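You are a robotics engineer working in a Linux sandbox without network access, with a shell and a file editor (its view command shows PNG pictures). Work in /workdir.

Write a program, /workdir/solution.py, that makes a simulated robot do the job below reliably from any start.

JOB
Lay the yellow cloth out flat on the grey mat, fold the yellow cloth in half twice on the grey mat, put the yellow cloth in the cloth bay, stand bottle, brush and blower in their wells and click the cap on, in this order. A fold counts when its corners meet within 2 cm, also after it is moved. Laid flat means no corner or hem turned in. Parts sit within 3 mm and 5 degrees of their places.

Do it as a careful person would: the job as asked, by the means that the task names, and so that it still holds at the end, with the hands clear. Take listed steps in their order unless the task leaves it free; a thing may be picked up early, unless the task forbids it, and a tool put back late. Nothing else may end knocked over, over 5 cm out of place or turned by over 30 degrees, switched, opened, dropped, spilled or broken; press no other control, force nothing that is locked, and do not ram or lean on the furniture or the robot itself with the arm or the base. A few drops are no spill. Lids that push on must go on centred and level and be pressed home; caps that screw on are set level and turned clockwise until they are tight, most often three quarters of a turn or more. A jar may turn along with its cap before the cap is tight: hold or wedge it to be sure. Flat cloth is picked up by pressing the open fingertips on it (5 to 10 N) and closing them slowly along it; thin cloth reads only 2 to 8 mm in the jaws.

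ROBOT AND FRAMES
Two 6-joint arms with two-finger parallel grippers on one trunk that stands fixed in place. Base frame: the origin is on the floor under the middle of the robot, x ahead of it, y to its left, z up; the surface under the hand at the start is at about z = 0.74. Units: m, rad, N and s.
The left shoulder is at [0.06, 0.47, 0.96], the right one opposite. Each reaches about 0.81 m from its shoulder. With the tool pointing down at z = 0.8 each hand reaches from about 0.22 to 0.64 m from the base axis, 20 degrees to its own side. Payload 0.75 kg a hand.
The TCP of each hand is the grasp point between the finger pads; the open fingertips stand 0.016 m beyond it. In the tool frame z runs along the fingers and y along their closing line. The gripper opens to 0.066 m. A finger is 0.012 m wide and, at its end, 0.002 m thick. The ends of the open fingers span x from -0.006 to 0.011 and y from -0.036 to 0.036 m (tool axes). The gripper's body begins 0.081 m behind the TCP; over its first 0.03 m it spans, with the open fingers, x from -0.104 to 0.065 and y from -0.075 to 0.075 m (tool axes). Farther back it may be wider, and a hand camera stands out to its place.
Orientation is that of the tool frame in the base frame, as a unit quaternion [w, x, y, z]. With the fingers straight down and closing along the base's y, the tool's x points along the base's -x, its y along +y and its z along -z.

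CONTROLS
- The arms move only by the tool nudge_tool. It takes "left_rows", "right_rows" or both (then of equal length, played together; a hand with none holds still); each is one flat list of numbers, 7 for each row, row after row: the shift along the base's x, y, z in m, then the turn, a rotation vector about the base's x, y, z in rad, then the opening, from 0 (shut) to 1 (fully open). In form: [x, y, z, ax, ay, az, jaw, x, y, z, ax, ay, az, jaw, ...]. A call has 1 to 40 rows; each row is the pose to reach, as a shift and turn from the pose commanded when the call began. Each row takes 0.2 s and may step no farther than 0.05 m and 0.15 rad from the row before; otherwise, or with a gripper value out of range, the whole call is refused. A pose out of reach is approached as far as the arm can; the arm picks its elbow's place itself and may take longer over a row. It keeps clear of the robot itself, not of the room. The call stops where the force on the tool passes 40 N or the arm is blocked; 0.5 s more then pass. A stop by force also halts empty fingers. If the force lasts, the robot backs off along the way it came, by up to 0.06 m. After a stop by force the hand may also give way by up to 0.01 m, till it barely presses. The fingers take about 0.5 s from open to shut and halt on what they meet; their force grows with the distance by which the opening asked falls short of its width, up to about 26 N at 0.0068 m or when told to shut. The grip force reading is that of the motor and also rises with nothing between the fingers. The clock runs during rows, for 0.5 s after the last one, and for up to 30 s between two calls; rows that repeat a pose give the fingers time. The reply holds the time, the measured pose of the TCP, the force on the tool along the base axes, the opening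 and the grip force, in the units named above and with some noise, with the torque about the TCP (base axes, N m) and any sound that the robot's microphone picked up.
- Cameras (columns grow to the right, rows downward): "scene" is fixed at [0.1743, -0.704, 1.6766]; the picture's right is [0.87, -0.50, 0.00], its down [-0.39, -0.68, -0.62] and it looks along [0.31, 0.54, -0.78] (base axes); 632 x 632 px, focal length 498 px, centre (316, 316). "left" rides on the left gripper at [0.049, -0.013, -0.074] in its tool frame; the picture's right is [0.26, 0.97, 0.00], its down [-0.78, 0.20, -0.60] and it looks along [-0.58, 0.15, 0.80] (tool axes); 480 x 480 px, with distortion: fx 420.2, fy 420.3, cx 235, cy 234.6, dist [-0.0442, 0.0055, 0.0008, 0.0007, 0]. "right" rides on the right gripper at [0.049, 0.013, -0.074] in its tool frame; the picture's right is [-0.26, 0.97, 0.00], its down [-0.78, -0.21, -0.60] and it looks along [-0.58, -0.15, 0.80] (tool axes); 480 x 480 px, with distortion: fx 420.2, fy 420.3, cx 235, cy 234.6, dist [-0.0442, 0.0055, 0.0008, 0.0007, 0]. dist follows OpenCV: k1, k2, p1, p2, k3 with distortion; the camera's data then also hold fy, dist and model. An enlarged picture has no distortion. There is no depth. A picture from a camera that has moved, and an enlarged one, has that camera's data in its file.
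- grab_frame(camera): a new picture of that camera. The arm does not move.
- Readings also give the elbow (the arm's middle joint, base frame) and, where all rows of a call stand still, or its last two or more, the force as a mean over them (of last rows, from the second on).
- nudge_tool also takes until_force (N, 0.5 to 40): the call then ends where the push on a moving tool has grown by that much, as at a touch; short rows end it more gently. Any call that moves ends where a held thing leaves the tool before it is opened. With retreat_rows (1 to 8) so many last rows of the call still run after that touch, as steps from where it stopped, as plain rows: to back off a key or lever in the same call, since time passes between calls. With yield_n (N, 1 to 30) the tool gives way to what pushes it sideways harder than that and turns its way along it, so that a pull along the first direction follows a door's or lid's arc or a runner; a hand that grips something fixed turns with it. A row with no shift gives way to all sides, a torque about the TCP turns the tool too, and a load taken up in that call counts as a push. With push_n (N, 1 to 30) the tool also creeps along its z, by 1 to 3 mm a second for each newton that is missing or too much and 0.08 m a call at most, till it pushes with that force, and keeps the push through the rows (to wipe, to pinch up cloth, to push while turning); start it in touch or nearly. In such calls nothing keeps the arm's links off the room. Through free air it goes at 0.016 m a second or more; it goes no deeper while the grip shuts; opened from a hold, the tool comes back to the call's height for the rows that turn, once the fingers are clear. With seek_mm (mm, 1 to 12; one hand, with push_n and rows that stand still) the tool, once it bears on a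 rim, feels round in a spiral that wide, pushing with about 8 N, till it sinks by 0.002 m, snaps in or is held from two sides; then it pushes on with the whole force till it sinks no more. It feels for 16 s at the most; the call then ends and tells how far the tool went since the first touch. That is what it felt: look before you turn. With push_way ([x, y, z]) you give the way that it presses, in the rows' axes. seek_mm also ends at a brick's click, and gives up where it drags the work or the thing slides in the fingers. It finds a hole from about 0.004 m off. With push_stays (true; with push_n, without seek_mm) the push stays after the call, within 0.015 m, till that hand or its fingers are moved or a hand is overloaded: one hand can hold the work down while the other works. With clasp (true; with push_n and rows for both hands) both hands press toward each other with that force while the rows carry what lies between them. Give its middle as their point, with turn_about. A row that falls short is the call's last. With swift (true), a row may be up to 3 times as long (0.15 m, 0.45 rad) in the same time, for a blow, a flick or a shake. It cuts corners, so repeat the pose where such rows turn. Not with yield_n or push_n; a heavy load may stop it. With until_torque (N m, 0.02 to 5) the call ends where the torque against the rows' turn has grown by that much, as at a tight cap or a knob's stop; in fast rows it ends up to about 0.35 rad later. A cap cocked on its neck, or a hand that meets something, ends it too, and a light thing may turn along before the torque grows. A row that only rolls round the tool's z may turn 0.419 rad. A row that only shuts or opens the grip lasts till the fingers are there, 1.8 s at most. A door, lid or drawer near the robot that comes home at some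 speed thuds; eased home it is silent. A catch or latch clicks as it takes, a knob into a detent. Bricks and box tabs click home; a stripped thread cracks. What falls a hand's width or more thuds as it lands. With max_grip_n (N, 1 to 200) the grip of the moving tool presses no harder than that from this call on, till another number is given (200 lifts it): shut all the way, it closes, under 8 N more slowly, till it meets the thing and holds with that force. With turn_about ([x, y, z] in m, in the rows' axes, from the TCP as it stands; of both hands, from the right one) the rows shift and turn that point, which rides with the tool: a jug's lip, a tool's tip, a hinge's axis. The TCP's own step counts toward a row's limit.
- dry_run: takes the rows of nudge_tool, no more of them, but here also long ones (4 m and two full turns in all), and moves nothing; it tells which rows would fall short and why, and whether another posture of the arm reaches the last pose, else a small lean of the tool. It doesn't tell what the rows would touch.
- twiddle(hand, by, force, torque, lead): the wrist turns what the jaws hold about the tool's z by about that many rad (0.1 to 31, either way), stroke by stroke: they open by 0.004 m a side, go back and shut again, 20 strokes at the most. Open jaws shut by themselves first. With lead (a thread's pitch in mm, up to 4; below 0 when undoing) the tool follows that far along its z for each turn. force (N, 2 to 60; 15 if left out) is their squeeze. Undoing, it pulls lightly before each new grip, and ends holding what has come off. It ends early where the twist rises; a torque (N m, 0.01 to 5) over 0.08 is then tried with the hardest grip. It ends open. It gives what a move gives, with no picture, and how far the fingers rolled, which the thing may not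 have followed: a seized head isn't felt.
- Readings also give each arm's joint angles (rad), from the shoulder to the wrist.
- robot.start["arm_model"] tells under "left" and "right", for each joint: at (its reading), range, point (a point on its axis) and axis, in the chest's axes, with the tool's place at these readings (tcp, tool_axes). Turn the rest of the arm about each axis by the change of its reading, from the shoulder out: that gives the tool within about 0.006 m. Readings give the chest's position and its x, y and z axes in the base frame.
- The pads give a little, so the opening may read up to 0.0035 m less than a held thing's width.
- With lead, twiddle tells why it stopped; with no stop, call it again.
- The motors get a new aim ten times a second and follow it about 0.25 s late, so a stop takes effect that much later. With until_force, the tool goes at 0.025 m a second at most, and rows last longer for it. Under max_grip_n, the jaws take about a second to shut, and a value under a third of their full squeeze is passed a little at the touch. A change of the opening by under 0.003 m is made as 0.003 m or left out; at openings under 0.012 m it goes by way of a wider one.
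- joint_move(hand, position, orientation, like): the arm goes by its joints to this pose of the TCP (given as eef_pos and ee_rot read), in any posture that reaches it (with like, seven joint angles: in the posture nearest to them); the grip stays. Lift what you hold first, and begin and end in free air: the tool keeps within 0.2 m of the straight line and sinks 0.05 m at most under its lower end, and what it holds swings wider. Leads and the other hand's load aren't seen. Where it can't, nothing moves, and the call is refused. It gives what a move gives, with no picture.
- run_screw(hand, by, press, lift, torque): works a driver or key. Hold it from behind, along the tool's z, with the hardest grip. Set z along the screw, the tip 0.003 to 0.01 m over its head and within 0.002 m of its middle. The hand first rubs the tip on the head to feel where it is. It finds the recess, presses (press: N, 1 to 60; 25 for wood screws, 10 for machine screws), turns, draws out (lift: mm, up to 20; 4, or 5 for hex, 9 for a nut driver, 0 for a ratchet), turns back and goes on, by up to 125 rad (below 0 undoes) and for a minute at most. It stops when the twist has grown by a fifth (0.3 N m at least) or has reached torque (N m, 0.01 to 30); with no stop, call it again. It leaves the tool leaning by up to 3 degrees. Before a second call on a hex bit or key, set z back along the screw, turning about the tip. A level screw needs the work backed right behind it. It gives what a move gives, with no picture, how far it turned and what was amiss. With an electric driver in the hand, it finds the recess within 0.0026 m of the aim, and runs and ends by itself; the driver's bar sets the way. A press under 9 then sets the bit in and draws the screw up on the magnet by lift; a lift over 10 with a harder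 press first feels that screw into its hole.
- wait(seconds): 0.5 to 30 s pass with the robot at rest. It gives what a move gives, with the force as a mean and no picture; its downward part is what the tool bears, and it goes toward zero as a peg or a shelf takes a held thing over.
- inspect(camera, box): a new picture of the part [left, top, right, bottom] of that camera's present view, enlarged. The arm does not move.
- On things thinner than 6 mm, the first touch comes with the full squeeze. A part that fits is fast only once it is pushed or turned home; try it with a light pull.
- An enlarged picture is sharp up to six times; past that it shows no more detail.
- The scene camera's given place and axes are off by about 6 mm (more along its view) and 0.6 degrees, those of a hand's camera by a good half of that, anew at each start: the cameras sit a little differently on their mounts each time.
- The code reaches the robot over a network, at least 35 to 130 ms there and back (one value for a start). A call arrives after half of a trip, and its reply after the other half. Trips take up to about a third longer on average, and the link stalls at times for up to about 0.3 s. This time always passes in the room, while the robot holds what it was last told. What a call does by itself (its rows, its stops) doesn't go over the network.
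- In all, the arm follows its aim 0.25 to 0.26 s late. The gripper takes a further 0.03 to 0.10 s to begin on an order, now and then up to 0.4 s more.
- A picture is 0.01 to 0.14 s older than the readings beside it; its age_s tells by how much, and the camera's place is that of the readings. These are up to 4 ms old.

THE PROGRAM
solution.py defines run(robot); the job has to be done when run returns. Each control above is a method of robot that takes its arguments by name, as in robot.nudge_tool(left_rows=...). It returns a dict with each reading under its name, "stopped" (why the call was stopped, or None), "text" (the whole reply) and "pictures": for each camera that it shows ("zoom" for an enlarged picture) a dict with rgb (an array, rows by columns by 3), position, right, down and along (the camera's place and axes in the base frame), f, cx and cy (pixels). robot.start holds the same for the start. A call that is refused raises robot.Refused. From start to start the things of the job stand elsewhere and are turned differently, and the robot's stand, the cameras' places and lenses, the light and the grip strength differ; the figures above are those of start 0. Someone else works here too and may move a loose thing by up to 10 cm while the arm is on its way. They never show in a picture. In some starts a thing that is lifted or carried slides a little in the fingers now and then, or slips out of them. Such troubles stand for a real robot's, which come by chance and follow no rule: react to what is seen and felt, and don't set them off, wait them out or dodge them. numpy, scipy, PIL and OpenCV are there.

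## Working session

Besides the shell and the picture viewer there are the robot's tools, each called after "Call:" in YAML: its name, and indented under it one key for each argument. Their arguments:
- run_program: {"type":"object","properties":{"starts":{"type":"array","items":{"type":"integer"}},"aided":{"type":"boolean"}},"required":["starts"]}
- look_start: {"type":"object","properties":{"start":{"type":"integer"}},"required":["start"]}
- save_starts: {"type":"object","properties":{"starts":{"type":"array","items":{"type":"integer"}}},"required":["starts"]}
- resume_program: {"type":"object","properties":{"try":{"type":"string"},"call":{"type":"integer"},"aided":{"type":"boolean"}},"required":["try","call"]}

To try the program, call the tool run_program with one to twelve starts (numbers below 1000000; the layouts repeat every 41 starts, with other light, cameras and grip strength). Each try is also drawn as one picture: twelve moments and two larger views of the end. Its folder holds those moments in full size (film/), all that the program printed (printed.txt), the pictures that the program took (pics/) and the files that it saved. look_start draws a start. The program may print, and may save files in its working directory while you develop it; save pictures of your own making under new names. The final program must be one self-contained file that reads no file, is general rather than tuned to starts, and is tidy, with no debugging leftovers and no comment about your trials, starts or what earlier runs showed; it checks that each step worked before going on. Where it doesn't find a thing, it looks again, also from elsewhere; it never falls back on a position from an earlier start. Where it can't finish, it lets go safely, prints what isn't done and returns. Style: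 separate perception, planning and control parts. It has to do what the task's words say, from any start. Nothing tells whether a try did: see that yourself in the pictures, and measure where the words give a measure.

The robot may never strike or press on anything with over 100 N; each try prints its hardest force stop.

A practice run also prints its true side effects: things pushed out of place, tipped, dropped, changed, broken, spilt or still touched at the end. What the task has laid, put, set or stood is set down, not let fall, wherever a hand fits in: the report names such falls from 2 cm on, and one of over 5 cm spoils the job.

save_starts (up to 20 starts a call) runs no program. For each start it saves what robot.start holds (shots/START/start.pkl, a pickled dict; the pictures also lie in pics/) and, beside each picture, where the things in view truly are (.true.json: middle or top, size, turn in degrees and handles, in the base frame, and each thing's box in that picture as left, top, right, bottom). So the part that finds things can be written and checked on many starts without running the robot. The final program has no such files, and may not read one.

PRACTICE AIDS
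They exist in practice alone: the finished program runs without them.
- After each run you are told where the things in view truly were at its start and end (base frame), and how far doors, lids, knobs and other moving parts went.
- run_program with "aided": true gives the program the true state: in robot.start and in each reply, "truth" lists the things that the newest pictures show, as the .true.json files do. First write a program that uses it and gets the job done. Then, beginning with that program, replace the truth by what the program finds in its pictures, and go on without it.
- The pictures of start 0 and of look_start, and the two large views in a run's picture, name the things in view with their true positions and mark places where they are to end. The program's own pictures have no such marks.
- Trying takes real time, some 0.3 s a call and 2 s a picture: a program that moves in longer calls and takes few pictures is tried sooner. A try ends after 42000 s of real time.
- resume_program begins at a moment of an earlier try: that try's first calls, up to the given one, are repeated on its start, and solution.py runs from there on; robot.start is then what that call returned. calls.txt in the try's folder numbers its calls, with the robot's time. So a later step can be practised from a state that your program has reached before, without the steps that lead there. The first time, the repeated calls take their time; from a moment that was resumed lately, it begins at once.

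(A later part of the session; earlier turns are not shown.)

```bash
cd /workdir; sed -n 1,512p src/l_plan_cloth.py | head -c 29000
```

```text
# ======================================================================================================
# Planning: holding and laying the cloth
# ======================================================================================================
LEANS = np.array([LEVEL] + [size * heading(k * np.pi / 6) for size in np.arange(0.08, 1.15, 0.08) for k in range(12)])
STROKE_REACH = 0.675  # from a shoulder, of fingertips on the table


class Hold:
    """Where the fingertips are, the bearing that the hand faces, and the level vector that its fingers lean to."""

    def __init__(self, tip, facing, lean=LEVEL):
        self.tip, self.facing, self.lean = np.asarray(tip, float), facing, lean
        turn = rot_exp(np.cross(lean, UP)) @ tool_turn(facing)
        self.pose = Pose(self.tip - turn @ TIP, turn)

    @staticmethod
    def of(hand, pose):
        level = at_height(pose.r[:, 2], 0)
        lean = unit(level) * np.arctan2(norm(level), -pose.r[2, 2])
        home = bearing(pose.p - SHOULDER[hand])
        facing = bearing(-rot_exp(np.cross(UP, lean)) @ pose.r[:, 0])
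        return Hold(pose(TIP), home + wrap(facing - home), lean)

    def at(self, tip, lean=None):
        return Hold(tip, self.facing, self.lean if lean is None else lean)

    def towards(self, other, t):
        return Hold(*(a + t * (b - a) for a, b in zip((self.tip, self.facing, self.lean), (other.tip, other.facing, other.lean))))


def plan_pinch(room, hand, point, facing, slop=0.0, turn=0.0, joints=None, both_ways=True):
    """A hold with both fingertips level at the point, and its cost; None if there is none.

    The hand faces `facing` or its opposite within `slop`, and must be able to turn by `turn` afterwards."""
    home, options = bearing(point - SHOULDER[hand]), []
    for flip in (0, np.pi) if both_ways else (0,):
        for off in 0.15 * np.arange(-int(slop / 0.15), int(slop / 0.15) + 1):
            roll = wrap(facing + flip + off - home)
            twist = 0.12 * (abs(roll) + abs(roll + turn)) + 2 * max(0, abs(roll) - 2.2, abs(roll + turn) - 2.2)
            options += [(2 * abs(off) + abs(tilt) + twist, home + roll, tilt) for tilt in np.arange(-0.6, 0.85, 0.1)]
    for cost, facing, tilt in sorted(options):
        hold = Hold(point, facing, tilt * heading(facing))
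        if all(room.admits(hand, pose, 0.045, 0.008, joints) is not None for pose in (hold.pose, hover_over(hold))):
            return hold, cost
    return None


def hover_over(hold):
    return hold.pose.shifted(-0.05 * hold.pose.r[:, 2])


def plan_tip_pinch(room, hand, tip, turn=0.0, joints=None):
    """Pinch a tip from its two sides: a ridge that runs out to a corner does not curl it."""
    return plan_pinch(room, hand, tip.point - tip.depth * tip.out, bearing(tip.out), 0.95, turn, joints)


def plan_fold_pinches(room, points, turn, flips=(0, np.pi)):
    """Holds at two points that close across the line between them, leaned apart as far as the arms need."""
    inward = {hand: SIDE[hand] * unit(points["left"] - points["right"]) for hand in HANDS}
    options = {hand: [] for hand in HANDS}
    for hand, point in points.items():
        home = bearing(point - SHOULDER[hand])
        for roll in (wrap(bearing(inward[hand]) + flip - home) for flip in flips):
            twist = 0.12 * (abs(roll) + abs(roll + turn)) + 2 * max(0, abs(roll) - 2.4, abs(roll + turn) - 2.2)
            for lean in np.arange(-0.2, 0.95, 0.1):
                hold = Hold(point, home + roll, lean * inward[hand])
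                ends = [room.admits(hand, pose, 0.04, 0.008) for pose in (hold.pose, hover_over(hold))]
                if all(q is not None for q in ends):
                    options[hand].append((twist + (2 if hand == "left" else 1) * (abs(lean) + lean ** 2), hold, ends[0]))
    for left, right in sorted(product(*options.values()), key=lambda pair: pair[0][0] + pair[1][0]):
        if room.arms_apart({"left": left[2], "right": right[2]}) >= ARM_GAP + 0.015:
            return {"left": left[1], "right": right[1]}
    raise Failed("the cloth is out of reach")


def fold_holds(pinches, middle, way):
    """The two holds on a fold, moved together so that they lead it along `way` with their middle at a point."""
    line = pinches["left"].tip - pinches["right"].tip
    turn = wrap(bearing(np.cross(way, UP)) - bearing(line))
    return {hand: Hold(middle - SIDE[hand] * 0.503 * rot_z(turn) @ line, hold.facing + turn) for hand, hold in pinches.items()}


def clear_hold(room, hand, hold, last=LEVEL, joints=None):
    """The hold, leaned no more than reach and clearance need; with the added lean and the joint readings."""
    for extra in LEANS[np.argsort(norm(LEANS) + 0.5 * norm(LEANS - last))]:
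        leaned = hold.at(hold.tip, hold.lean + extra)
        q = room.admits(hand, leaned.pose, 0.022, 0.008, joints)
        if q is not None:
            return leaned, extra, q
    raise Failed(f"the {hand} hand cannot hold the cloth there")


def blend(first, last, t):
    """Holds on the way between two stages; two hands swing round their middle."""
    holds = {hand: first[hand].towards(hold, t) for hand, hold in last.items()}
    if len(holds) == 1:
        return holds
    a, b, now = (at_height(stage["left"].tip - stage["right"].tip, 0) for stage in (first, last, holds))
    line = heading(bearing(a) + t * wrap(bearing(b) - bearing(a))) * ((1 - t) * norm(a) + t * norm(b))
    return {hand: hold.at(hold.tip - SIDE[hand] * (line - now) / 2) for hand, hold in holds.items()}


def plan_carry(room, joints, stages):
    """Poses that take the hands from their joint readings through stages of holds."""
    last = {hand: Hold.of(hand, room.calibration.arm[hand].tool(joints[hand])) for hand in stages[0]}
    poses, extras = {hand: [] for hand in last}, {hand: LEVEL for hand in last}
    for stage in stages:
        steps = 1 + int(max(max(norm(hold.tip - last[hand].tip) / 0.04, abs(hold.facing - last[hand].facing) / 0.25)
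                            for hand, hold in stage.items()))
        for t in np.arange(1, steps + 1) / steps:
            holds = blend(last, stage, t)
            middle = np.mean([hold.tip for hold in holds.values()], 0)
            for apart in np.arange(0, 0.9, 0.12):
                found = {hand: clear_hold(room, hand, hold.at(hold.tip, hold.lean + apart * unit(at_height(middle - hold.tip, 0))),
                                          extras[hand], joints if len(holds) == 1 else None) for hand, hold in holds.items()}
                if len(holds) == 1 or room.arms_apart({hand: found[hand][2] for hand in HANDS}) >= ARM_GAP:
                    break
            for hand, (hold, extras[hand], _) in found.items():
                poses[hand].append(hold.pose)
        last = stage
    return poses


def lay_stages(ends, way, length, travel, trail, fullness=1.6):
    """Stages that lay cloth, hanging `length` below the fingertips, along `way` and keep it taut meanwhile.

    Towards the end the fingers lean back at the cloth by `trail`."""
    angles = np.linspace(0, np.pi / 2, 9)
    curve = [(0.0, 1 + 0.03 / length)] + [(0.06 + 0.94 * np.sin(a) ** (2 / fullness), abs(np.cos(a)) ** (2 / fullness)) for a in angles]
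    return [{hand: end.at(end.tip - travel * (1 - along) * way + high * length * UP, end.lean - trail * max(0, 1 - high) * way)
             for hand, end in ends.items()} for along, high in curve]


def can_hold(room, holds):
    try:
        return all(clear_hold(room, hand, hold) for hand, hold in holds.items())
    except Failed:
        return False


def edge_turn(tips):
    """The turn that brings the edge between the hands' tips across the robot."""
    return wrap(np.pi / 2 - bearing(tips["left"].point - tips["right"].point))


def freshness(tip, worn, turned=False):
    """Corners that were just held are pleated, or folded if the cloth was turned over, and better left to hang."""
    return 1.0 if all(norm(tip.point - point) > 0.06 for point in worn) else 0.3 if turned else 0.75 if tip.square else 0.45


def edge_candidates(outline, worn, turned):
    """Pairs of tips, each with how likely they end one edge of the cloth and are good to hold."""
    pairs = []
    for a, b in permutations(outline.tips, 2):
        edge, span = outline.between(a, b), norm(b.point - a.point)
        if (0.23 if outline.area < 0.45 * CLOTH_SIDE ** 2 else 0.17) < span < 0.345 and len(edge) * outline.CELL < 1.5 * span:
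            bulge = np.abs((edge - a.point) @ np.cross(unit(b.point - a.point), UP)).max()
            ends = np.prod([tip.score * (1 + 0.3 * tip.square) * freshness(tip, worn, turned) for tip in (a, b)])
            pairs.append((ends * np.clip((span - 0.05) / 0.24, 0, 1) * np.exp(-(bulge / 0.055) ** 2), a, b))
    return [pair for pair in pairs if pair[0] > 0.07]


def first_corner(room, outline, worn):
    """By hand, the tip to draw a heap out by. Of an untouched heap, the tip that sticks out most at its near side."""
    options = []
    for tip, hand in product(outline.tips, HANDS):
        plan = plan_tip_pinch(room, hand, tip)
        if plan and worn:
            options.append((tip.score * freshness(tip, worn) * np.exp(-0.3 * plan[1]) * (1.3 if hand == "right" else 1), hand, tip))
        elif plan:
            sticks_out = (tip.point - outline.centre) @ heading(2.8)
            options.append((np.sqrt(tip.score) * np.exp(sticks_out / 0.04) * (1.3 if hand == "left" else 1), hand, tip))
    if not options:
        raise Failed("no corner of the cloth is in reach")
    _, hand, tip = max(options, key=lambda option: option[0])
    return {hand: tip}


def second_corner(room, outline, held, joints, hung):
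    """The tip for the left hand, while the right holds cloth that trails from it; or None.

    The end of the near hem is preferred. Once the cloth has hung, its farthest point is a corner for certain."""
    held, options = at_height(held, TABLE), []
    farthest = outline.tip_near(outline.points[norm(outline.points - held).argmax()])
    for tip in outline.tips + [farthest] if hung else [outline.tip_towards(heading(2.65))]:
        apart = norm(tip.point - held)
        plan = apart > 0.13 and plan_tip_pinch(room, "left", tip, 0.0, joints)
        if plan:
            worth = np.sqrt(tip.score) * np.exp(-(max(0, apart - 0.27) / 0.06) ** 2) * np.interp((tip.point - held)[0], [0.04, 0.12], [1, 0.35])
            options.append(((max(worth, 0.55) if tip is farthest or not hung else worth) * np.exp(-0.3 * plan[1]), tip))
    return max((option for option in options if option[0] > 0.03), key=lambda option: option[0], default=(0, None))[1]


def apex_candidates(outline, ends):
    """With two opposite corners lying at `ends`: each of them with the point that lies farthest off their line."""
    offsets = (outline.points - ends[0]) @ np.cross(unit(ends[1] - ends[0]), UP)
    ends = [outline.tip_near(end) for end in ends]
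    apexes = [outline.tip_near(outline.points[k]) for k in (offsets.argmin(), offsets.argmax()) if abs(offsets[k]) > 0.06]
    return [(abs(offsets[apex.index]) * (0.5 + apex.score) * (0.5 + end.score), apex, end)
            for apex in apexes for end in ends if 0.15 < norm(apex.point - end.point) < 0.345]


def leads_ahead(left, right, centre):
    """Whether the edge between two points is the cloth's far one, once it is turned across the robot."""
    return np.cross(left - right, centre - right)[2] > 0


def choose_pair(room, candidates, centre):
    """The best of the pairs of tips that the hands can take, by hand; or None. A near edge gives the longer lays."""
    best = (0.0, None)
    for quality, a, b in sorted(candidates, key=lambda pair: -pair[0]):
        for tips in ({"left": a, "right": b}, {"left": b, "right": a}):
            turn = edge_turn(tips)
            worth = quality * (0.62 if leads_ahead(tips["left"].point, tips["right"].point, centre) else 1)
            if abs(turn) < 2.0 and worth > best[0]:
                plans = [plan_tip_pinch(room, hand, tip, turn) for hand, tip in tips.items()]
                if None not in plans and room.arms_apart({hand: room.calibration.arm[hand].joints(plan[0].pose)
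                                                          for hand, plan in zip(tips, plans)}) > ARM_GAP:
                    value = worth * np.exp(-0.12 * (abs(turn) + plans[0][1] + plans[1][1]))
                    best = max(best, (value, tips), key=lambda option: option[0])
    return best[1]


def side_candidates(outline, square, worn, turned):
    """The ends of each side of a cloth that lies about square, with how good they are to hold."""
    tips = [outline.tip_near(outline.points[norm(outline.points - corner).argmin()]) for corner in square.corners]
    worth = [np.exp(-norm(tip.point - corner) / 0.03 - min(lack, 0.025) / 0.03) * freshness(tip, worn, turned)
             for tip, corner, lack in zip(tips, square.corners, square.lack[::16])]
    return [(worth[k - 1] * worth[k], tips[k - 1], tips[k]) for k in range(4)]


def plan_stroke(room, hand, points, lean=LEVEL, turn=0.0):
    """Holds for the shut fingertips at the points of a stroke, leaned about as asked and turning on the way; or None."""
    home, holds = bearing(points[0] - SHOULDER[hand]), []
    facings = home + wrap(bearing(points[-1] - points[0]) + np.pi / 2 - home, np.pi) + turn * np.linspace(-0.5, 0.5, len(points))
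    order = 1 if norm(points[0] - SHOULDER[hand]) > norm(points[-1] - SHOULDER[hand]) else -1  # the far end first
    for point, facing in list(zip(points, facings))[::order]:
        options = (Hold(point, facing, other) for other in lean + LEANS[norm(LEANS + lean) < 0.9])
        holds.append(next((hold for hold in options if all(room.admits(hand, pose, 0.0, 0.005) is not None
                                                           for pose in (hold.pose, hover_over(hold)))), None))
        if holds[-1] is None:
            return None
        lean = holds[-1].lean
    return holds[::order]


def plan_strokes(room, choices, turn=0.0):
    """For each hand, the stroke through the first of its lists of points that it reaches."""
    strokes = {hand: next(filter(None, (plan_stroke(room, hand, points, LEVEL, turn) for points in lists)), None)
               for hand, lists in choices.items()}
    if None in strokes.values() or any(room.arms_apart({hand: room.calibration.arm[hand].joints(hold.pose)
                                                        for hand, hold in zip(strokes, holds)}) < ARM_GAP for holds in zip(*strokes.values())):
        raise Failed("the cloth is out of reach")
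    return strokes


def plan_pin(room, hand, points, leaning):
    """A hold for the shut fingertips to keep the cloth down with, at the first of the points in reach; or None."""
    strokes = (plan_stroke(room, hand, [point, point + 1e-4 * LEFTWARD], leaning) for point in points)
    return next((stroke[0] for stroke in strokes if stroke), None)


def stroke_start(outline, square, corner):
    """Where a fingertip has a firm hold on the cloth beside a corner."""
    return outline.points[norm(outline.points - square.corners[corner]).argmin()] - 0.028 * square.outward(16 * corner)


def plan_drag(room, outline, square, middle):
    """Strokes beside the two leading corners that draw the cloth ahead or back, until it lies squared up at `middle`."""
    mat, way, choices = room.calibration.mat, np.sign((middle - square.pose.p)[0]), {}
    for hand, corner in zip(HANDS, (2, 1) if way > 0 else (3, 0)):
        start = stroke_start(outline, square, corner)
        end = middle + mat.r @ ([way * CLOTH_SIDE / 2, -SIDE[hand] * (CLOTH_SIDE / 2 + 0.001), 0] + square.pose.r.T @ (start - square.corners[corner]))
        choices[hand] = [np.array([start, end]) - way * inset * AHEAD for inset in np.arange(0, 0.06, 0.006)]
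    return plan_strokes(room, choices)


def plan_swing(room, outline, edge):
    """Strokes that turn the cloth, by a quarter turn at most, so that the side at the point `edge` faces the robot.

    Gives also the motion of the cloth, which ends where both hands reach it."""
    mat, centre = room.calibration.mat, Pose(at_height(outline.centre, TABLE), np.eye(3))
    turn = np.clip(wrap(np.pi - bearing(edge - centre.p)), -np.pi / 2, np.pi / 2)
    shift = np.array([min(mat.p[0] - 0.005, room_ahead(room, (-0.2, 0.2), 0.21)), -0.03, TABLE]) - centre.p
    motions = [Pose(centre.p + t * shift, rot_z(t * turn)) @ centre.inv() for t in np.linspace(0, 1, 6)]
    inner, choices = outline.inner(0.02), {}
    for hand in HANDS:
        outward = inner @ heading(-SIDE[hand] * np.pi / 2 - turn / 2)
        outmost = inner[(outward - 5 * np.maximum(0, norm((inner - SHOULDER[hand])[:, :2]) - STROKE_REACH)).argmax()]
        arcs = (np.array([motion(outmost + share * (centre.p - outmost)) for motion in motions]) for share in np.arange(0, 0.6, 0.08))
        choices[hand] = [arc for arc in arcs if arc[:, 0].min() > mat.p[0] - MAT_HALF]
    return plan_strokes(room, choices, turn), motions[-1]


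def plan_sweep(room, square, place):
    """A hand and its holds, open along the diagonal, from behind a corner that is turned in to its tip; or None."""
    corner, out = square.rim[place], square.outward(place)
    length = np.clip(2 * square.lack[place] + 0.016, 0.052, 0.1)
    for hand, inset in product(HANDS if corner[1] > square.pose.p[1] else HANDS[::-1], (0.03, 0.036)):
        plan = plan_pinch(room, hand, corner - inset * out, bearing(out) + np.pi / 2, 0.3)
        if plan:
            first = plan[0].at(plan[0].tip - length * out)
            if all(room.admits(hand, pose, 0.035, 0.008) is not None for pose in (first.pose, hover_over(first))):
                return hand, first, plan[0]
    return None


def plan_unskew(room, outline, square, skew):
    """Strokes that draw two opposite corners apart, so far as to take this much skew out of the cloth."""
    length, choices = CLOTH_SIDE * abs(skew) / np.sqrt(8), {}
    for hand, corner in zip(HANDS, (3, 1) if skew > 0 else (2, 0)):
        start, out = stroke_start(outline, square, corner), square.outward(16 * corner)
        choices[hand] = [np.array([start, start + length * out]) - inset * AHEAD for inset in np.arange(0, 0.08, 0.008)]
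    return plan_strokes(room, choices)


def plan_strip_drag(room, strip):
    """Strokes at both ends of the strip that draw it to its place; None if it lies near enough to that."""
    lies = Pose(strip.centre, np.column_stack([strip.ahead, strip.across, UP]))
    place = Pose(strip_place(room) + 0.0625 * LEFTWARD, np.eye(3))
    if max(norm(lies(end) - place(end)) for end in np.outer([-0.15, 0.15], AHEAD)) < 0.03:
        return None
    side = np.sign((place.p - lies.p)[1])
    return plan_strokes(room, {hand: [[frame([SIDE[hand] * 0.125, side * out, 0]) for frame in (lies, place)] for out in (0.05, 0.025, 0.0)]
                               for hand in HANDS})


class Clamp:
    """A hand that comes from the side, for a grip on the cloth's two faces.

    The fingers lean by `lean` to the bearing `azimuth`; with `roll` at a quarter turn, one is over the other."""

    def __init__(self, tip, azimuth, lean, roll):
        self.tip, self.azimuth, self.lean, self.roll = tip, azimuth, lean, roll
        self.pose = Hold(tip, azimuth + roll, lean * heading(azimuth)).pose

    @staticmethod
    def of(hand, pose):
        hold = Hold.of(hand, pose)
        return Clamp(hold.tip, bearing(hold.lean), norm(hold.lean), wrap(hold.facing - bearing(hold.lean)))


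class Scoop:
    """The way of a clamp's lower fingertip in under an edge, near the end of a strip that runs along `way`."""

    def __init__(self, edge, inward, way, opening, depth, lean=0.8, slant=0.15):
        self.edge, self.inward, self.way, self.opening, self.depth = edge, inward, way, opening, depth
        self.lean, self.slant, self.along = lean, slant, np.cos(slant) * inward - np.sin(slant) * way

    def pose(self, depth, height):
        """With the lower fingertip so far inside the edge, and so high over the table."""
        upper = np.cos(self.lean) * self.along + np.sin(self.lean) * UP
        tip = at_height(self.edge + depth * self.inward, TABLE + height) + (self.opening / 2 + 0.002) * upper
        return Clamp(tip, bearing(self.along), self.lean, np.sign(np.cross(self.inward, self.way)[2]) * np.pi / 2).pose

    @property
    def hover(self):
        return self.pose(-0.025, 0.035)


def plan_scoop(room, hand, slants, *place):
    """The scoop with the first slant and lean that the arm can make."""
    for slant, lean in product(slants, (0.8, 0.7)):
        scoop = Scoop(*place, lean, slant)
        if all(room.admits(hand, pose, scoop.opening, 0.0) is not None
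               for pose in (scoop.pose(-0.016, 0.003), scoop.pose(scoop.depth, 0.003), scoop.hover)):
            return scoop
    raise Failed("the cloth's edge is out of reach")


def plan_lean_over(room, hand, tip, scoop):
    """The pose of a clamp like that of a scoop, with its fingertips at a point; leaned as far as the arm can."""
    for lean, slant in product((0.8, 0.7, 0.6), (0.0, 0.15, -0.15, 0.3, -0.3)):
        pose = Clamp(tip, bearing(np.cos(slant) * scoop.inward - np.sin(slant) * scoop.way), lean,
                     np.sign(np.cross(scoop.inward, scoop.way)[2]) * np.pi / 2).pose
        if room.admits(hand, pose, 0.004, 0.0) is not None:
            return pose
    raise Failed("the cloth's edge is out of reach")


def flip_poses(first, last, count=16):
    """Poses on a high arc from one clamp to another, rolling over on the way."""
    poses = []
    for t in np.arange(1, count + 1) / count:
        cosine, sine = np.cos(np.pi * t), abs(np.sin(np.pi * t))
        along, high = 0.5 - 0.5 * np.sign(cosine) * abs(cosine) ** 1.54, sine ** 1.54
        rolled = 0.5 + 0.5 * np.sign(2 * t - 1) * abs(2 * t - 1) ** 1.3
        poses.append(Clamp(first.tip + along * (last.tip - first.tip) + (0.5 * high * norm(last.tip - first.tip) + 0.006 * sine) * UP,
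                           first.azimuth + along * wrap(last.azimuth - first.azimuth),
                           first.lean + t * (last.lean - first.lean) + 0.3 * high, first.roll + rolled * (last.roll - first.roll)).pose)
    return poses


def plan_flip(room, hand, q, tip, scoop):
    """Poses that take a clamp from the joint readings q to `tip` and turn it over, as fully as the arm can; or None."""
    arm = room.calibration.arm[hand]
    first = Clamp.of(hand, arm.tool(q))
    options = product(np.arange(-0.1, 0.75, 0.1), (0.75, 0.85, 0.95, 1.05), np.arange(0, 0.75, 0.1))
    for slant, lean, short in sorted(options, key=lambda how: abs(how[0] - scoop.slant) + 0.5 * abs(how[1] - 0.85) + 0.8 * how[2]):
        last = Clamp(tip, bearing(np.cos(slant) * scoop.inward + np.sin(slant) * scoop.way), lean,
                     first.roll + np.sign(first.roll) * (np.pi - short))
        end = arm.joints(last.pose)
        if end is None or abs(end[5]) > 2.85 or arm.joints(last.pose.shifted(0.015 * unit(at_height(tip - SHOULDER[hand], 0)))) is None:
            continue
        if room.clearance(hand, end, 0.02) > 0.003:
            poses = flip_poses(first, last)
            path = straight_path(arm, q, poses)
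            if path is not None and min(room.clearance(hand, step, 0.003) for step in path[::2]) > 0:
                return poses
    return None


def plan_flips(room, joints, scoops, goal):
    """Poses that turn both clamps over, the left one to a goal; and how far the strip must first be drawn back for that."""
    arms, way, across = room.calibration.arm, scoops["right"].way, scoops["right"].inward
    tools = {hand: arms[hand].tool(joints[hand]) for hand in HANDS}
    line = tools["right"](TIP) - tools["left"](TIP)
    tips = {"left": at_height(goal, TABLE + 0.014),
            "right": at_height(goal + (line @ across + 0.002) * across - (line @ way) * way, TABLE + 0.022)}
    for back in np.arange(0, 0.04, 0.012):
        starts = {hand: arms[hand].joints(tools[hand].shifted(-back * way), joints[hand]) for hand in HANDS}
        flips = {hand: q is not None and plan_flip(room, hand, q, tips[hand] - back * way, scoops[hand]) for hand, q in starts.items()}
        if all(flips.values()):
            return back, flips
    raise Failed("the strip's far end is out of reach")


def plan_edge_pinch(room, hand, edge, inward, opening):
    """A hold with one fingertip on the table before a thick edge, and the other on top of the cloth."""
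    home = bearing(edge - SHOULDER[hand])
    facing = home + wrap(bearing(inward) + np.pi / 2 - home, np.pi)
    for tilt in sorted(np.arange(-0.5, 0.7, 0.1), key=abs):
        hold = Hold(edge + (opening / 2 - 0.008) * inward + 0.003 * UP, facing, (0.02 + 0.006 / opening) * inward + tilt * heading(facing))
        if all(room.admits(hand, pose, opening, 0.005) is not None for pose in (hold.pose.shifted(0.03 * inward), hover_over(hold), hold.pose)):
            return hold
    raise Failed("the cloth's edge is out of reach")


def room_ahead(room, ys, gap):
    """How far ahead cloth may come at these places across the robot, with a gap to the leaflet."""
    normal, foot = room.leaflet.r[:, 0], room.leaflet.p
    return min(foot[0] - (gap + (y - foot[1]) * normal[1]) / normal[0] for y in ys)


def cloth_place(room, way):
    """The farthest (way 1) or nearest (-1) place for the flat cloth's middle: on the mat, and where both hands reach."""
    mat = room.calibration.mat
    y = mat.p[1] + np.clip(0.3 * (-0.055 - mat.p[1]), -0.022, 0.022)
    reached = SHOULDER["left"][0] + np.sqrt(0.69 ** 2 - (SHOULDER["left"][1] - y - CLOTH_SIDE / 2 + 0.02) ** 2) + 0.03
    far = min(mat.p[0] + 0.03, max(mat.p[0] - 0.022, reached - CLOTH_SIDE / 2),
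              room_ahead(room, y + CLOTH_SIDE / 2 * np.array([1, -1]), 0.018) - CLOTH_SIDE / 2)
    return np.array([max(far, mat.p[0] - 0.029) if way > 0 else mat.p[0] - 0.034, y, TABLE])


def lay_places(room, way, last):
    """Where the middle between the hands may end a lay along `way`, with the length of their way there; the best first.

    Only a lay that may be the `last` needs to end on the mat."""
    mat = room.calibration.mat
    if way[0] < 0:
        y, x = cloth_place(room, -1)[1] if last else -0.02, max(mat.p[0] - 0.185, 0.258)
        return [(np.array([x, y, 0]), min(0.34, room_ahead(room, (y - 0.15, y + 0.15), 0.01) - x))]
    y = np.clip(-0.04, mat.p[1] - 0.03, mat.p[1] + 0.045)
    return [(np.array([x, y, 0]), x - 0.262) for x in min(0.605, room_ahead(room, (y - 0.15, y + 0.15), 0.04)) - np.arange(0, 0.08, 0.015)]


def plan_draw(room, outline, square, wanted):
    """The way, the goal and the strokes of a draw: the wanted way if there is room and reach for it, else the other; or None.

    A draw back towards the robot may take the cloth off the mat, to be long enough for its faults."""
    for way, least in ((wanted, 0.012), (-wanted, 0.0)):
        goal = cloth_place(room, way)
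        if way < 0:
            goal[0] = max(min(goal[0], square.pose.p[0] - 0.01 - 2 * square.lack.max()), goal[0] - 0.028, 0.392)
        if way * (goal - square.pose.p)[0] > least:
            with suppress(Failed):
                return way, goal, plan_drag(room, outline, square, goal)
    return None


def strip_place(room):
    """Where the middle of the first fold is to lie, for the strip to be on the mat and both its ends in reach."""
    mat = room.calibration.mat
    y = min(-0.125, mat.p[1] + 0.048)
    x = min(0.44, room_ahead(room, (y, y + CLOTH_SIDE / 2), 0.035) - CLOTH_SIDE / 2)
    return np.array([max(x, mat.p[0] - 0.04, 0.405), y, TABLE])


def plan_shake(room, sheet, corner):
    """A hold for the right hand on top of folded cloth, as near to one of its corners as it can come."""
    inward = unit(sheet.centre - sheet.corners[corner])
    for inset in np.arange(0.035, 0.16, 0.01):
        point = sheet.corners[corner] + inset * inward
        in_bay = np.abs(room.case.inv()(point)[:2]).max() < BAY_HALF
        plan = plan_pinch(room, "right", at_height(point, (BAY_FLOOR if in_bay else TABLE) + 0.002), bearing(inward), 1.6)
        if plan:
            return plan[0]
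    raise Failed("the cloth is out of reach")


def stow_stages(room, hold, slant):
    """Stages that draw the folded cloth, closed corner first, over the case's wall and turn it square in the bay.

    Its closed edges meet the wall at an angle and ride up on it, and its open edges trail. `slant` is that of the clamp."""
    case = room.case
    start, passed = case.inv()(hold.tip), (max(room.leaflet.p[1] - LEAFLET_HALF, case.p[1] + BAY_HALF), hold.tip[1] + 0.1)
    far = np.clip(room_ahead(room, passed, 0.125) - case.p[0], 0.02, 0.055)
    way = [(0.45 * start[0] + 0.55 * far, 0.7 * start[1] + 0.042, -0.015, 1.15, 0.8), (far, 0.37 * start[1] + 0.088, -0.005, 1.55, 0.8),
           (far, 0.14, 0.012, 1.45, 0.75), (0.5 * far + 0.025, 0.06, 0.012, 1.35, 0.7), (0.012, 0.001, 0.008, 0.85, 0.6),
           (-0.051, -0.052, -0.012, 0.65, 0.4)]
    yaw, ro
```

```bash
cd /workdir; tail -n 16 src/l_plan_cloth.py; cat src/d_cloth.py; cat dev/t_bay2.py
```

```text
            return plan[0]
    raise Failed("the cloth is out of reach")


def stow_stages(room, hold, slant):
    """Stages that draw the folded cloth, closed corner first, over the case's wall and turn it square in the bay.

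    Its closed edges meet the wall at an angle and ride up on it, and its open edges trail. `slant` is that of the clamp."""
    case = room.case
    start, passed = case.inv()(hold.tip), (max(room.leaflet.p[1] - LEAFLET_HALF, case.p[1] + BAY_HALF), hold.tip[1] + 0.1)
    far = np.clip(room_ahead(room, passed, 0.125) - case.p[0], 0.02, 0.055)
    way = [(0.45 * start[0] + 0.55 * far, 0.7 * start[1] + 0.042, -0.015, 1.15, 0.8), (far, 0.37 * start[1] + 0.088, -0.005, 1.55, 0.8),
           (far, 0.14, 0.012, 1.45, 0.75), (0.5 * far + 0.025, 0.06, 0.012, 1.35, 0.7), (0.012, 0.001, 0.008, 0.85, 0.6),
           (-0.051, -0.052, -0.012, 0.65, 0.4)]
    yaw, roll = bearing(case.r[:, 0]) + slant, hold.facing - bearing(hold.lean)
    return [{"right": Hold(case([x, y, CASE_TOP + z]), yaw + azimuth + roll, lean * heading(yaw + azimuth))} for x, y, z, azimuth, lean in way]
# ======================================================================================================
# Perception: the leaflet and the cloth
# ======================================================================================================
def ground_grid(corner, shape, cell, z):
    return at_height(np.asarray(corner) + cell * np.stack(np.indices(shape), -1), z)


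def top_view(view, ground, arms):
    """The colours that a picture has at these points, and where it shows them unhidden by the robot."""
    pixels = view.project(ground)
    clear = view.shows(ground, 2) & (sample(robot_mask(view, arms).astype(np.float32), pixels) < 0.01)
    return sample(view.colours(), pixels), clear


def is_yellow(colours):
    red, blue = colours[..., 0], colours[..., 1]
    return (blue < -0.36) & (red > -0.08) & (red < 0.45)


def far_corner(view, guess, way, outward):
    """The strip's far corner near a guess, as a hand sees it past the cloth that it holds; or None."""
    along, out = np.meshgrid(np.arange(-0.03, 0.03, 0.001), np.arange(-0.02, 0.04, 0.001))
    ground = at_height(guess + along[..., None] * way + out[..., None] * outward, TABLE + 0.005)
    cloth = ndimage.binary_opening(is_yellow(sample(view.colours(), view.project(ground))) & view.shows(ground, 2))
    if cloth.sum() < 30:
        return None
    side = np.percentile(np.where(cloth, out, -1).max(0)[cloth.any(0)], 70)
    cloth &= out > side - 0.02
    return guess + side * outward + np.median(np.where(cloth, along, -1).max(1)[cloth.any(1)]) * way


def find_leaflet(views, calibration):
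    """The frame at the middle of the leaflet's foot, with x into the leaflet; None if it is not seen."""
    cell, corner, shape = 0.005, np.array([-0.05, -0.6]), (120, 240)
    ground = calibration.mat(ground_grid(corner, shape, cell, TABLE))
    white, seen = np.zeros(shape, np.float32), np.zeros(shape, np.float32)
    for view in views:
        colours, clear = top_view(view, ground, calibration.arm)
        table = table_colour(colours[clear])
        if table is not None:
            red, blue, light = (colours - table).transpose(2, 0, 1)
            white += clear & (red > 0.1) & (blue < -0.1) & (blue > -0.6) & (light > 0.05)
            seen += clear
    white /= np.maximum(seen, 1)
    local = ground_grid(-cell * np.array([20, 52]), (41, 105), cell, 0.0)
    best = (0.25, None)
    for yaw in np.radians(np.arange(-24, 25, 1.0)):
        x, y = (local @ rot_z(yaw))[..., :2].transpose(2, 0, 1)
        pattern = np.where((x > -0.02) & (x < 0.015) & (np.abs(y) < LEAFLET_HALF + 0.03), -1.0, 0.0)
        pattern[(x > 0) & (x < 0.015) & (np.abs(y) < LEAFLET_HALF)] = 1
        scores = cv2.matchTemplate(white, pattern.astype(np.float32), cv2.TM_CCORR) / (pattern > 0).sum()
        if scores.max() > best[0]:
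            index = np.array(np.unravel_index(scores.argmax(), scores.shape))
            best = (scores.max(), calibration.mat @ Pose(at_height(corner + cell * (index + [20, 52]), 0.0), rot_z(yaw)))
    return best[1]


class Tip:
    """A point where the cloth's outline turns sharply; `angles` are taken over 12, 30 and 70 mm of the outline."""

    def __init__(self, index, point, out, angles):
        self.index, self.point, self.out, self.angles = index, point, out, angles
        near, middle, far = np.degrees(angles)
        self.square = near < 125 and abs(middle - 90) < 22 and far > 65
        sharp = np.clip((150 - near) / 45, 0.1, 1)
        self.score = sharp * np.clip((135 - middle) / 35, 0.05, 1) * np.clip((150 - far) / 50, 0.2, 1)
        self.depth = np.interp(middle, [50, 80], [0.014, 0.018])  # how far in it is pinched, and with what opening
        self.opening = np.clip(2 * self.depth * np.tan(min(angles[1], 2.0) / 2) + 0.016, 0.028, 0.046)


class Outline:
    """The cloth's outline on a level plane: what is yellow in every picture that shows it."""
    CELL, CORNER, SHAPE = 0.002, np.array([0.17, -0.75]), (360, 720)

    def __init__(self, views, calibration, z=TABLE + 0.002, detail=None):
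        """With `detail`, only the surroundings of that point are traced, on a finer grid."""
        if detail is not None:
            self.CELL, self.CORNER, self.SHAPE = 0.0005, detail[:2] - 0.04, (160, 160)
        ground = ground_grid(self.CORNER, self.SHAPE, self.CELL, z)
        on_table = calibration.mat.inv()(ground)[..., 0] > -MAT_HALF - 0.022
        seen, cloth, vivid = np.zeros(self.SHAPE, bool), on_table, np.zeros(self.SHAPE, bool)
        for view in views:
            colours, clear = top_view(view, ground, calibration.arm)
            yellow = is_yellow(colours)
            seen, cloth, vivid = seen | clear, cloth & (yellow | ~clear), vivid | (clear & yellow & (colours[..., 1] < -0.7))
        labels, count = ndimage.label(ndimage.binary_closing(cloth & seen))
        sizes = ndimage.sum(vivid, labels, np.arange(1, count + 1))
        self.found = count > 0 and sizes.max() > 25
        if not self.found:
            return
        self.mask = ndimage.binary_fill_holes(labels == sizes.argmax() + 1)
        self.area = self.mask.sum() * self.CELL ** 2
        self.centre = ground[self.mask].mean(0)
        contours = cv2.findContours(self.mask.astype(np.uint8), cv2.RETR_EXTERNAL, cv2.CHAIN_APPROX_NONE)[0]
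        cells = max(contours, key=len)[:, 0, ::-1]
        rim = ndimage.gaussian_filter1d(cells.astype(float), 0.8, axis=0, mode="wrap")
        lengths = np.r_[0, np.cumsum(norm(np.diff(np.vstack([rim, rim[:1]]), axis=0)))]
        rim = resample(np.vstack([rim, rim[:1]]), np.interp(np.arange(0, lengths[-1], 1.0), lengths, np.arange(len(lengths))))
        self.known = ~ndimage.binary_dilation(~seen, iterations=3)[tuple(np.round(rim).astype(int).T)]
        self.points = at_height(self.CORNER + self.CELL * rim, TABLE)
        self.angles = [self.inner_angles(reach) for reach in (0.012, 0.03, 0.07)]
        self.tips = self.find_tips()

    def inner_angles(self, reach):
        steps = int(round(reach / self.CELL))
        back, on = (unit(np.roll(self.points, s, 0) - self.points) for s in (steps, -steps))
        return np.arctan2(np.cross(on, back)[:, 2], (on * back).sum(1)) % (2 * np.pi), back, on

    def tip_at(self, index):
        _, back, on = self.angles[1]
        return Tip(index, self.points[index], -unit(back[index] + on[index]), [angles[0][index] for angles in self.angles])

    def find_tips(self):
        near, middle, _ = (angles[0] for angles in self.angles)
        turn = near + 0.5 * middle
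        clear = ndimage.minimum_filter1d(self.known, 7, mode="wrap")
        peaks = (turn == ndimage.minimum_filter1d(turn, 17, mode="wrap")) & (near < 2.55) & (middle < 2.6) & clear
        return [self.tip_at(index) for index in np.flatnonzero(peaks)]

    def tip_near(self, point):
        """The best tip near a point, or else the nearest place on the outline."""
        near = [tip for tip in self.tips if norm(tip.point - at_height(point, TABLE)) < 0.04]
        return max(near, key=lambda tip: tip.score) if near else self.tip_at(norm(self.points - point).argmin())

    def tip_towards(self, way):
        return self.tip_near(self.points[(self.points @ way).argmax()])

    def inner(self, margin):
        """The points of the cloth that lie at least this far inside its outline."""
        return at_height(self.CORNER + self.CELL * np.argwhere(ndimage.distance_transform_edt(self.mask) * self.CELL > margin), TABLE)

    def gaps(self):
        """The middle of each stretch of the outline that no picture showed, the longest first."""
        labels, count = ndimage.label(~self.known)
        stretches = sorted((self.points[labels == k + 1] for k in range(count)), key=len, reverse=True)
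        return [stretch.mean(0) for stretch in stretches if len(stretch) > 4]

    def offset(self, point, outward, reach=0.02):
        """How far outside of a point the outline runs, over `reach` to each side of it; None if it is not seen there."""
        offsets = (self.points[self.known] - point if self.found else np.zeros((0, 3))) @ np.column_stack([outward, np.cross(UP, outward)])
        near = (np.abs(offsets) < [0.028, reach]).all(1)
        return np.median(offsets[near, 0]) if near.sum() > 0.5 * reach / self.CELL else None

    def corner(self, guess, a, b):
        """Where the edges that face the directions a and b meet, near a guess; None if they are not seen there."""
        offsets = [self.offset(guess - 0.03 * other, outward) for outward, other in ((a, b), (b, a))]
        return None if None in offsets else guess + offsets[0] * a + offsets[1] * b

    def bluntness(self, corner):
        """The sharpest angle near a corner; None if it is not all seen. A turned-in corner leaves two blunt ones."""
        near = norm(self.points - corner) < 0.024 if self.found else np.zeros(0, bool)
        return self.inner_angles(0.005)[0][near].min() if near.sum() > 20 and self.known[near].all() else None

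    def between(self, a, b):
        """The outline from tip a to tip b, counter-clockwise."""
        return np.roll(self.points, -a.index, 0)[:(b.index - a.index) % len(self.points) + 1]


class Sheet:
    """Four straight edges fitted to an outline. Corners: near right, far right, far left, near left."""

    def __init__(self, outline):
        points = outline.points[outline.known]
        box = at_height(cv2.boxPoints(cv2.minAreaRect(points[:, :2].astype(np.float32))), TABLE)
        corners = box[np.argsort([bearing(corner - box.mean(0)) for corner in box])]
        for _ in range(3):
            starts, ways = corners, unit(np.roll(corners, -1, 0) - corners)
            offsets = np.einsum("nkj,kj->nk", points[:, None] - starts, np.cross(ways, UP))
            owner, lines = np.abs(offsets).argmin(1), []
            for k in range(4):
                side = points[owner == k] if (owner == k).sum() > 5 else np.roll(corners, -k, 0)[:2]
                vx, vy, x, y = cv2.fitLine((side[:, :2] * 1000).astype(np.float32), cv2.DIST_HUBER, 1.5, 0.01, 0.001)[:, 0]
                lines.append(np.cross([x / 1000, y / 1000, 1], [vx, vy, 0]))
            meetings = np.cross(np.roll(lines, 1, 0), lines)
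            if np.abs(meetings[:, 2]).min() > 0.5:
                corners = at_height(meetings[:, :2] / meetings[:, 2:], TABLE)
        self.corners, self.centre = corners, corners.mean(0)
        self.sides = norm(np.roll(corners, -1, 0) - corners)  # right, far, left, near
        self.across = unit(corners[2] + corners[3] - corners[0] - corners[1])
        self.ahead = np.cross(self.across, UP)
        self.ragged = np.abs(offsets).min(1).max()  # the outline's largest departure from the edges
        self.blunt = np.array([norm(points - corner).min() for corner in corners])  # what each corner lacks

    def excess(self, deep, wide):
        """How far the outline is from that of evenly folded cloth of this size."""
        return max(np.abs(self.sides - [deep, wide, deep, wide]).max(), 1.4 * self.ragged)


def lies_doubled(outline):
    """Whether the outline is the neat one of folded cloth, which would stay folded between two hands."""
    sheet = Sheet(outline)
    return 0.2 < outline.area / CLOTH_SIDE ** 2 < 0.58 and sheet.ragged < 0.02 and sheet.sides.min() > 0.11


class Square:
    """What the whole cloth would cover, laid along as much of the outline as it can be; it may be a little skew.

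    Corners: near right, far right, far left, near left. The rim has 16 places from each corner on."""

    def __init__(self, outline, trusted=np.zeros(3)):
        """The edge that faces the direction `trusted` is preferred."""
        points, middles = outline.points[outline.known] - outline.centre, np.arange(-0.08, 0.08, 0.001)

        def two_edges(angle):
            along = points @ heading(angle) - middles[:, None]
            beyond = np.abs(along) - CLOTH_SIDE / 2 + 0.002
            scores = (np.exp(-(beyond / 0.005) ** 2) * (1 + 0.3 * np.sign(along) * (heading(angle) @ trusted))
                      - np.clip(beyond / 0.008 - 1, 0, 1)).sum(1)
            return scores.max(), angle, middles[scores.argmax()]
        yaw = max(np.radians(np.arange(-45, 45, 1.5)), key=lambda angle: two_edges(angle)[0] + two_edges(angle + np.pi / 2)[0])
        scores, angles, offsets = np.transpose([max(two_edges(yaw + quarter + more) for more in np.radians(np.arange(-5, 5.1, 0.25)))
                                                for quarter in (0, np.pi / 2)])
        self.support = scores.sum() * outline.CELL / (4 * CLOTH_SIDE)  # the share of its rim that the outline follows
        signs = np.array([[-1, -1], [1, -1], [1, 1], [-1, 1]])
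        self.corners = outline.centre + at_height((offsets + CLOTH_SIDE / 2 * signs) @ np.linalg.inv([heading(a)[:2] for a in angles]).T, 0)
        self.corners[:, 2] = TABLE
        self.pose = Pose(self.corners.mean(0), rot_z(angles.mean() - np.pi / 4))
        self.skew = angles[1] - angles[0] - np.pi / 2  # above zero, the near right and far left corners are too far apart
        self.rim = np.linspace(self.corners, np.roll(self.corners, -1, 0), 16, endpoint=False).transpose(1, 0, 2).reshape(-1, 3)
        self.lack = norm(self.rim[:, None] - outline.points).min(1)  # how far each place on the rim is from the cloth

    def faults(self, allowed):
        """The corners, and the worst place of each edge between them, where cloth is lacking."""
        edges = [first + 3 + self.lack[first + 3:first + 14].argmax() for first in (0, 16, 32, 48)]
        return ([place for place in (0, 16, 32, 48) if self.lack[place] > allowed]
                + [place for place in edges if self.lack[place] > allowed and 3 < place % 16 < 13])

    def outward(self, place):
        corner = 16 * (place // 16)
        return unit((self.rim[place] if place == corner else self.rim[corner + 8]) - self.pose.p)
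from folddata import *
S=pickle.load(open('/tmp/folds.pkl','rb'))
def corner_spread(view,corner,a,b,z,arms,thr=float(os.environ.get('THR',.012)),dbg=None):
    cell=.0007; steps=np.arange(-.035,.11,cell)
    u,v=np.meshgrid(steps,steps,indexing='ij')
    ground=at_height(corner-u[...,None]*a-v[...,None]*b,z)
    colours,clear=top_view(view,ground,arms)
    cloth=ndimage.binary_opening(is_yellow(colours)&clear,iterations=2)
    inner=ndimage.binary_erosion(cloth,iterations=4,border_value=1)
    light=colours[...,2][tuple(ndimage.distance_transform_edt(~inner,return_indices=True)[1])]
    lines=[];info=[]
    for shade,mask in ((light,cloth),(light.T,cloth.T)):
        step=ndimage.gaussian_filter1d(shade,1.2,0,order=1)-ndimage.gaussian_filter1d(shade,3.5,0,order=1)
        cols=np.flatnonzero((steps>.012)&(steps<.08)); rim=np.polyfit(steps[cols],steps[mask.argmax(0)[cols]],1)
        slopes=np.arange(-.2,.21,.02); starts=steps[steps<.07]
        rows=(starts[None,:,None]+slopes[:,None,None]*steps[cols]-steps[0])/cell
        resp=np.abs(ndimage.map_coordinates(step,[rows,np.broadcast_to(cols,rows.shape)],order=1,mode='nearest').mean(2))
        peaks=np.argwhere((resp==ndimage.maximum_filter(resp,(21,15)))&(resp>thr))
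        cand=[(starts[j],slopes[i],resp[i,j]) for i,j in peaks]
        best=max(cand+[(rim[1],rim[0],0)],key=lambda l:l[0]+.02*l[1]); lines.append(best)
        allp=np.argwhere((resp==ndimage.maximum_filter(resp,(21,15)))&(resp>.004)); info.append(sorted([(int(1000*(starts[j]+.02*slopes[i])),int(1000*resp[i,j])) for i,j in allp]))
    top=np.linalg.solve([[1,-lines[0][1]],[-lines[1][1],1]],[lines[0][0],lines[1][0]])
    P=np.stack([u,v],-1)[cloth]
    tips=np.array([P[(P@[np.cos(t),np.sin(t)]).argmin()] for t in (.35,.78,1.22)]+[top])
    if dbg is not None:
        img=np.dstack([np.clip(190+(light-np.median(light))*330,0,255).astype(np.uint8)]*3).copy(); img[~cloth]=(20,20,80)
        for k,t in enumerate(tips): cv2.circle(img,tuple(int(x) for x in (t[::-1]-steps[0])/cell),3,(255,0,0) if k==3 else (0,255,0),-1)
        dbg.append(img)
    return norm(tips[:,None]-tips).max(),info
if __name__=='__main__':
  T=[];N=[]
  for s in sorted([s for s in S if s['stage']==3],key=lambda s:max(misses(s['C']))):
    sh=s['sh']; m,info=corner_spread(s['V'][0],sh.corners[2],sh.ahead,sh.across,BAY_FLOOR+.008,s['cal'].arm,dbg=T)
    N.append('%s %d/%d e%d s%d'%(s['run'],max(misses(s['C']*[1,1,0])),max(misses(s['C'])),1000*sh.excess(.155,.153),1000*m)); print(N[-1],r3(sh.sides),r3(sh.ragged),str(info).replace(' ',''))
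  montage(T,'/tmp/a.png',8,208,N)
```

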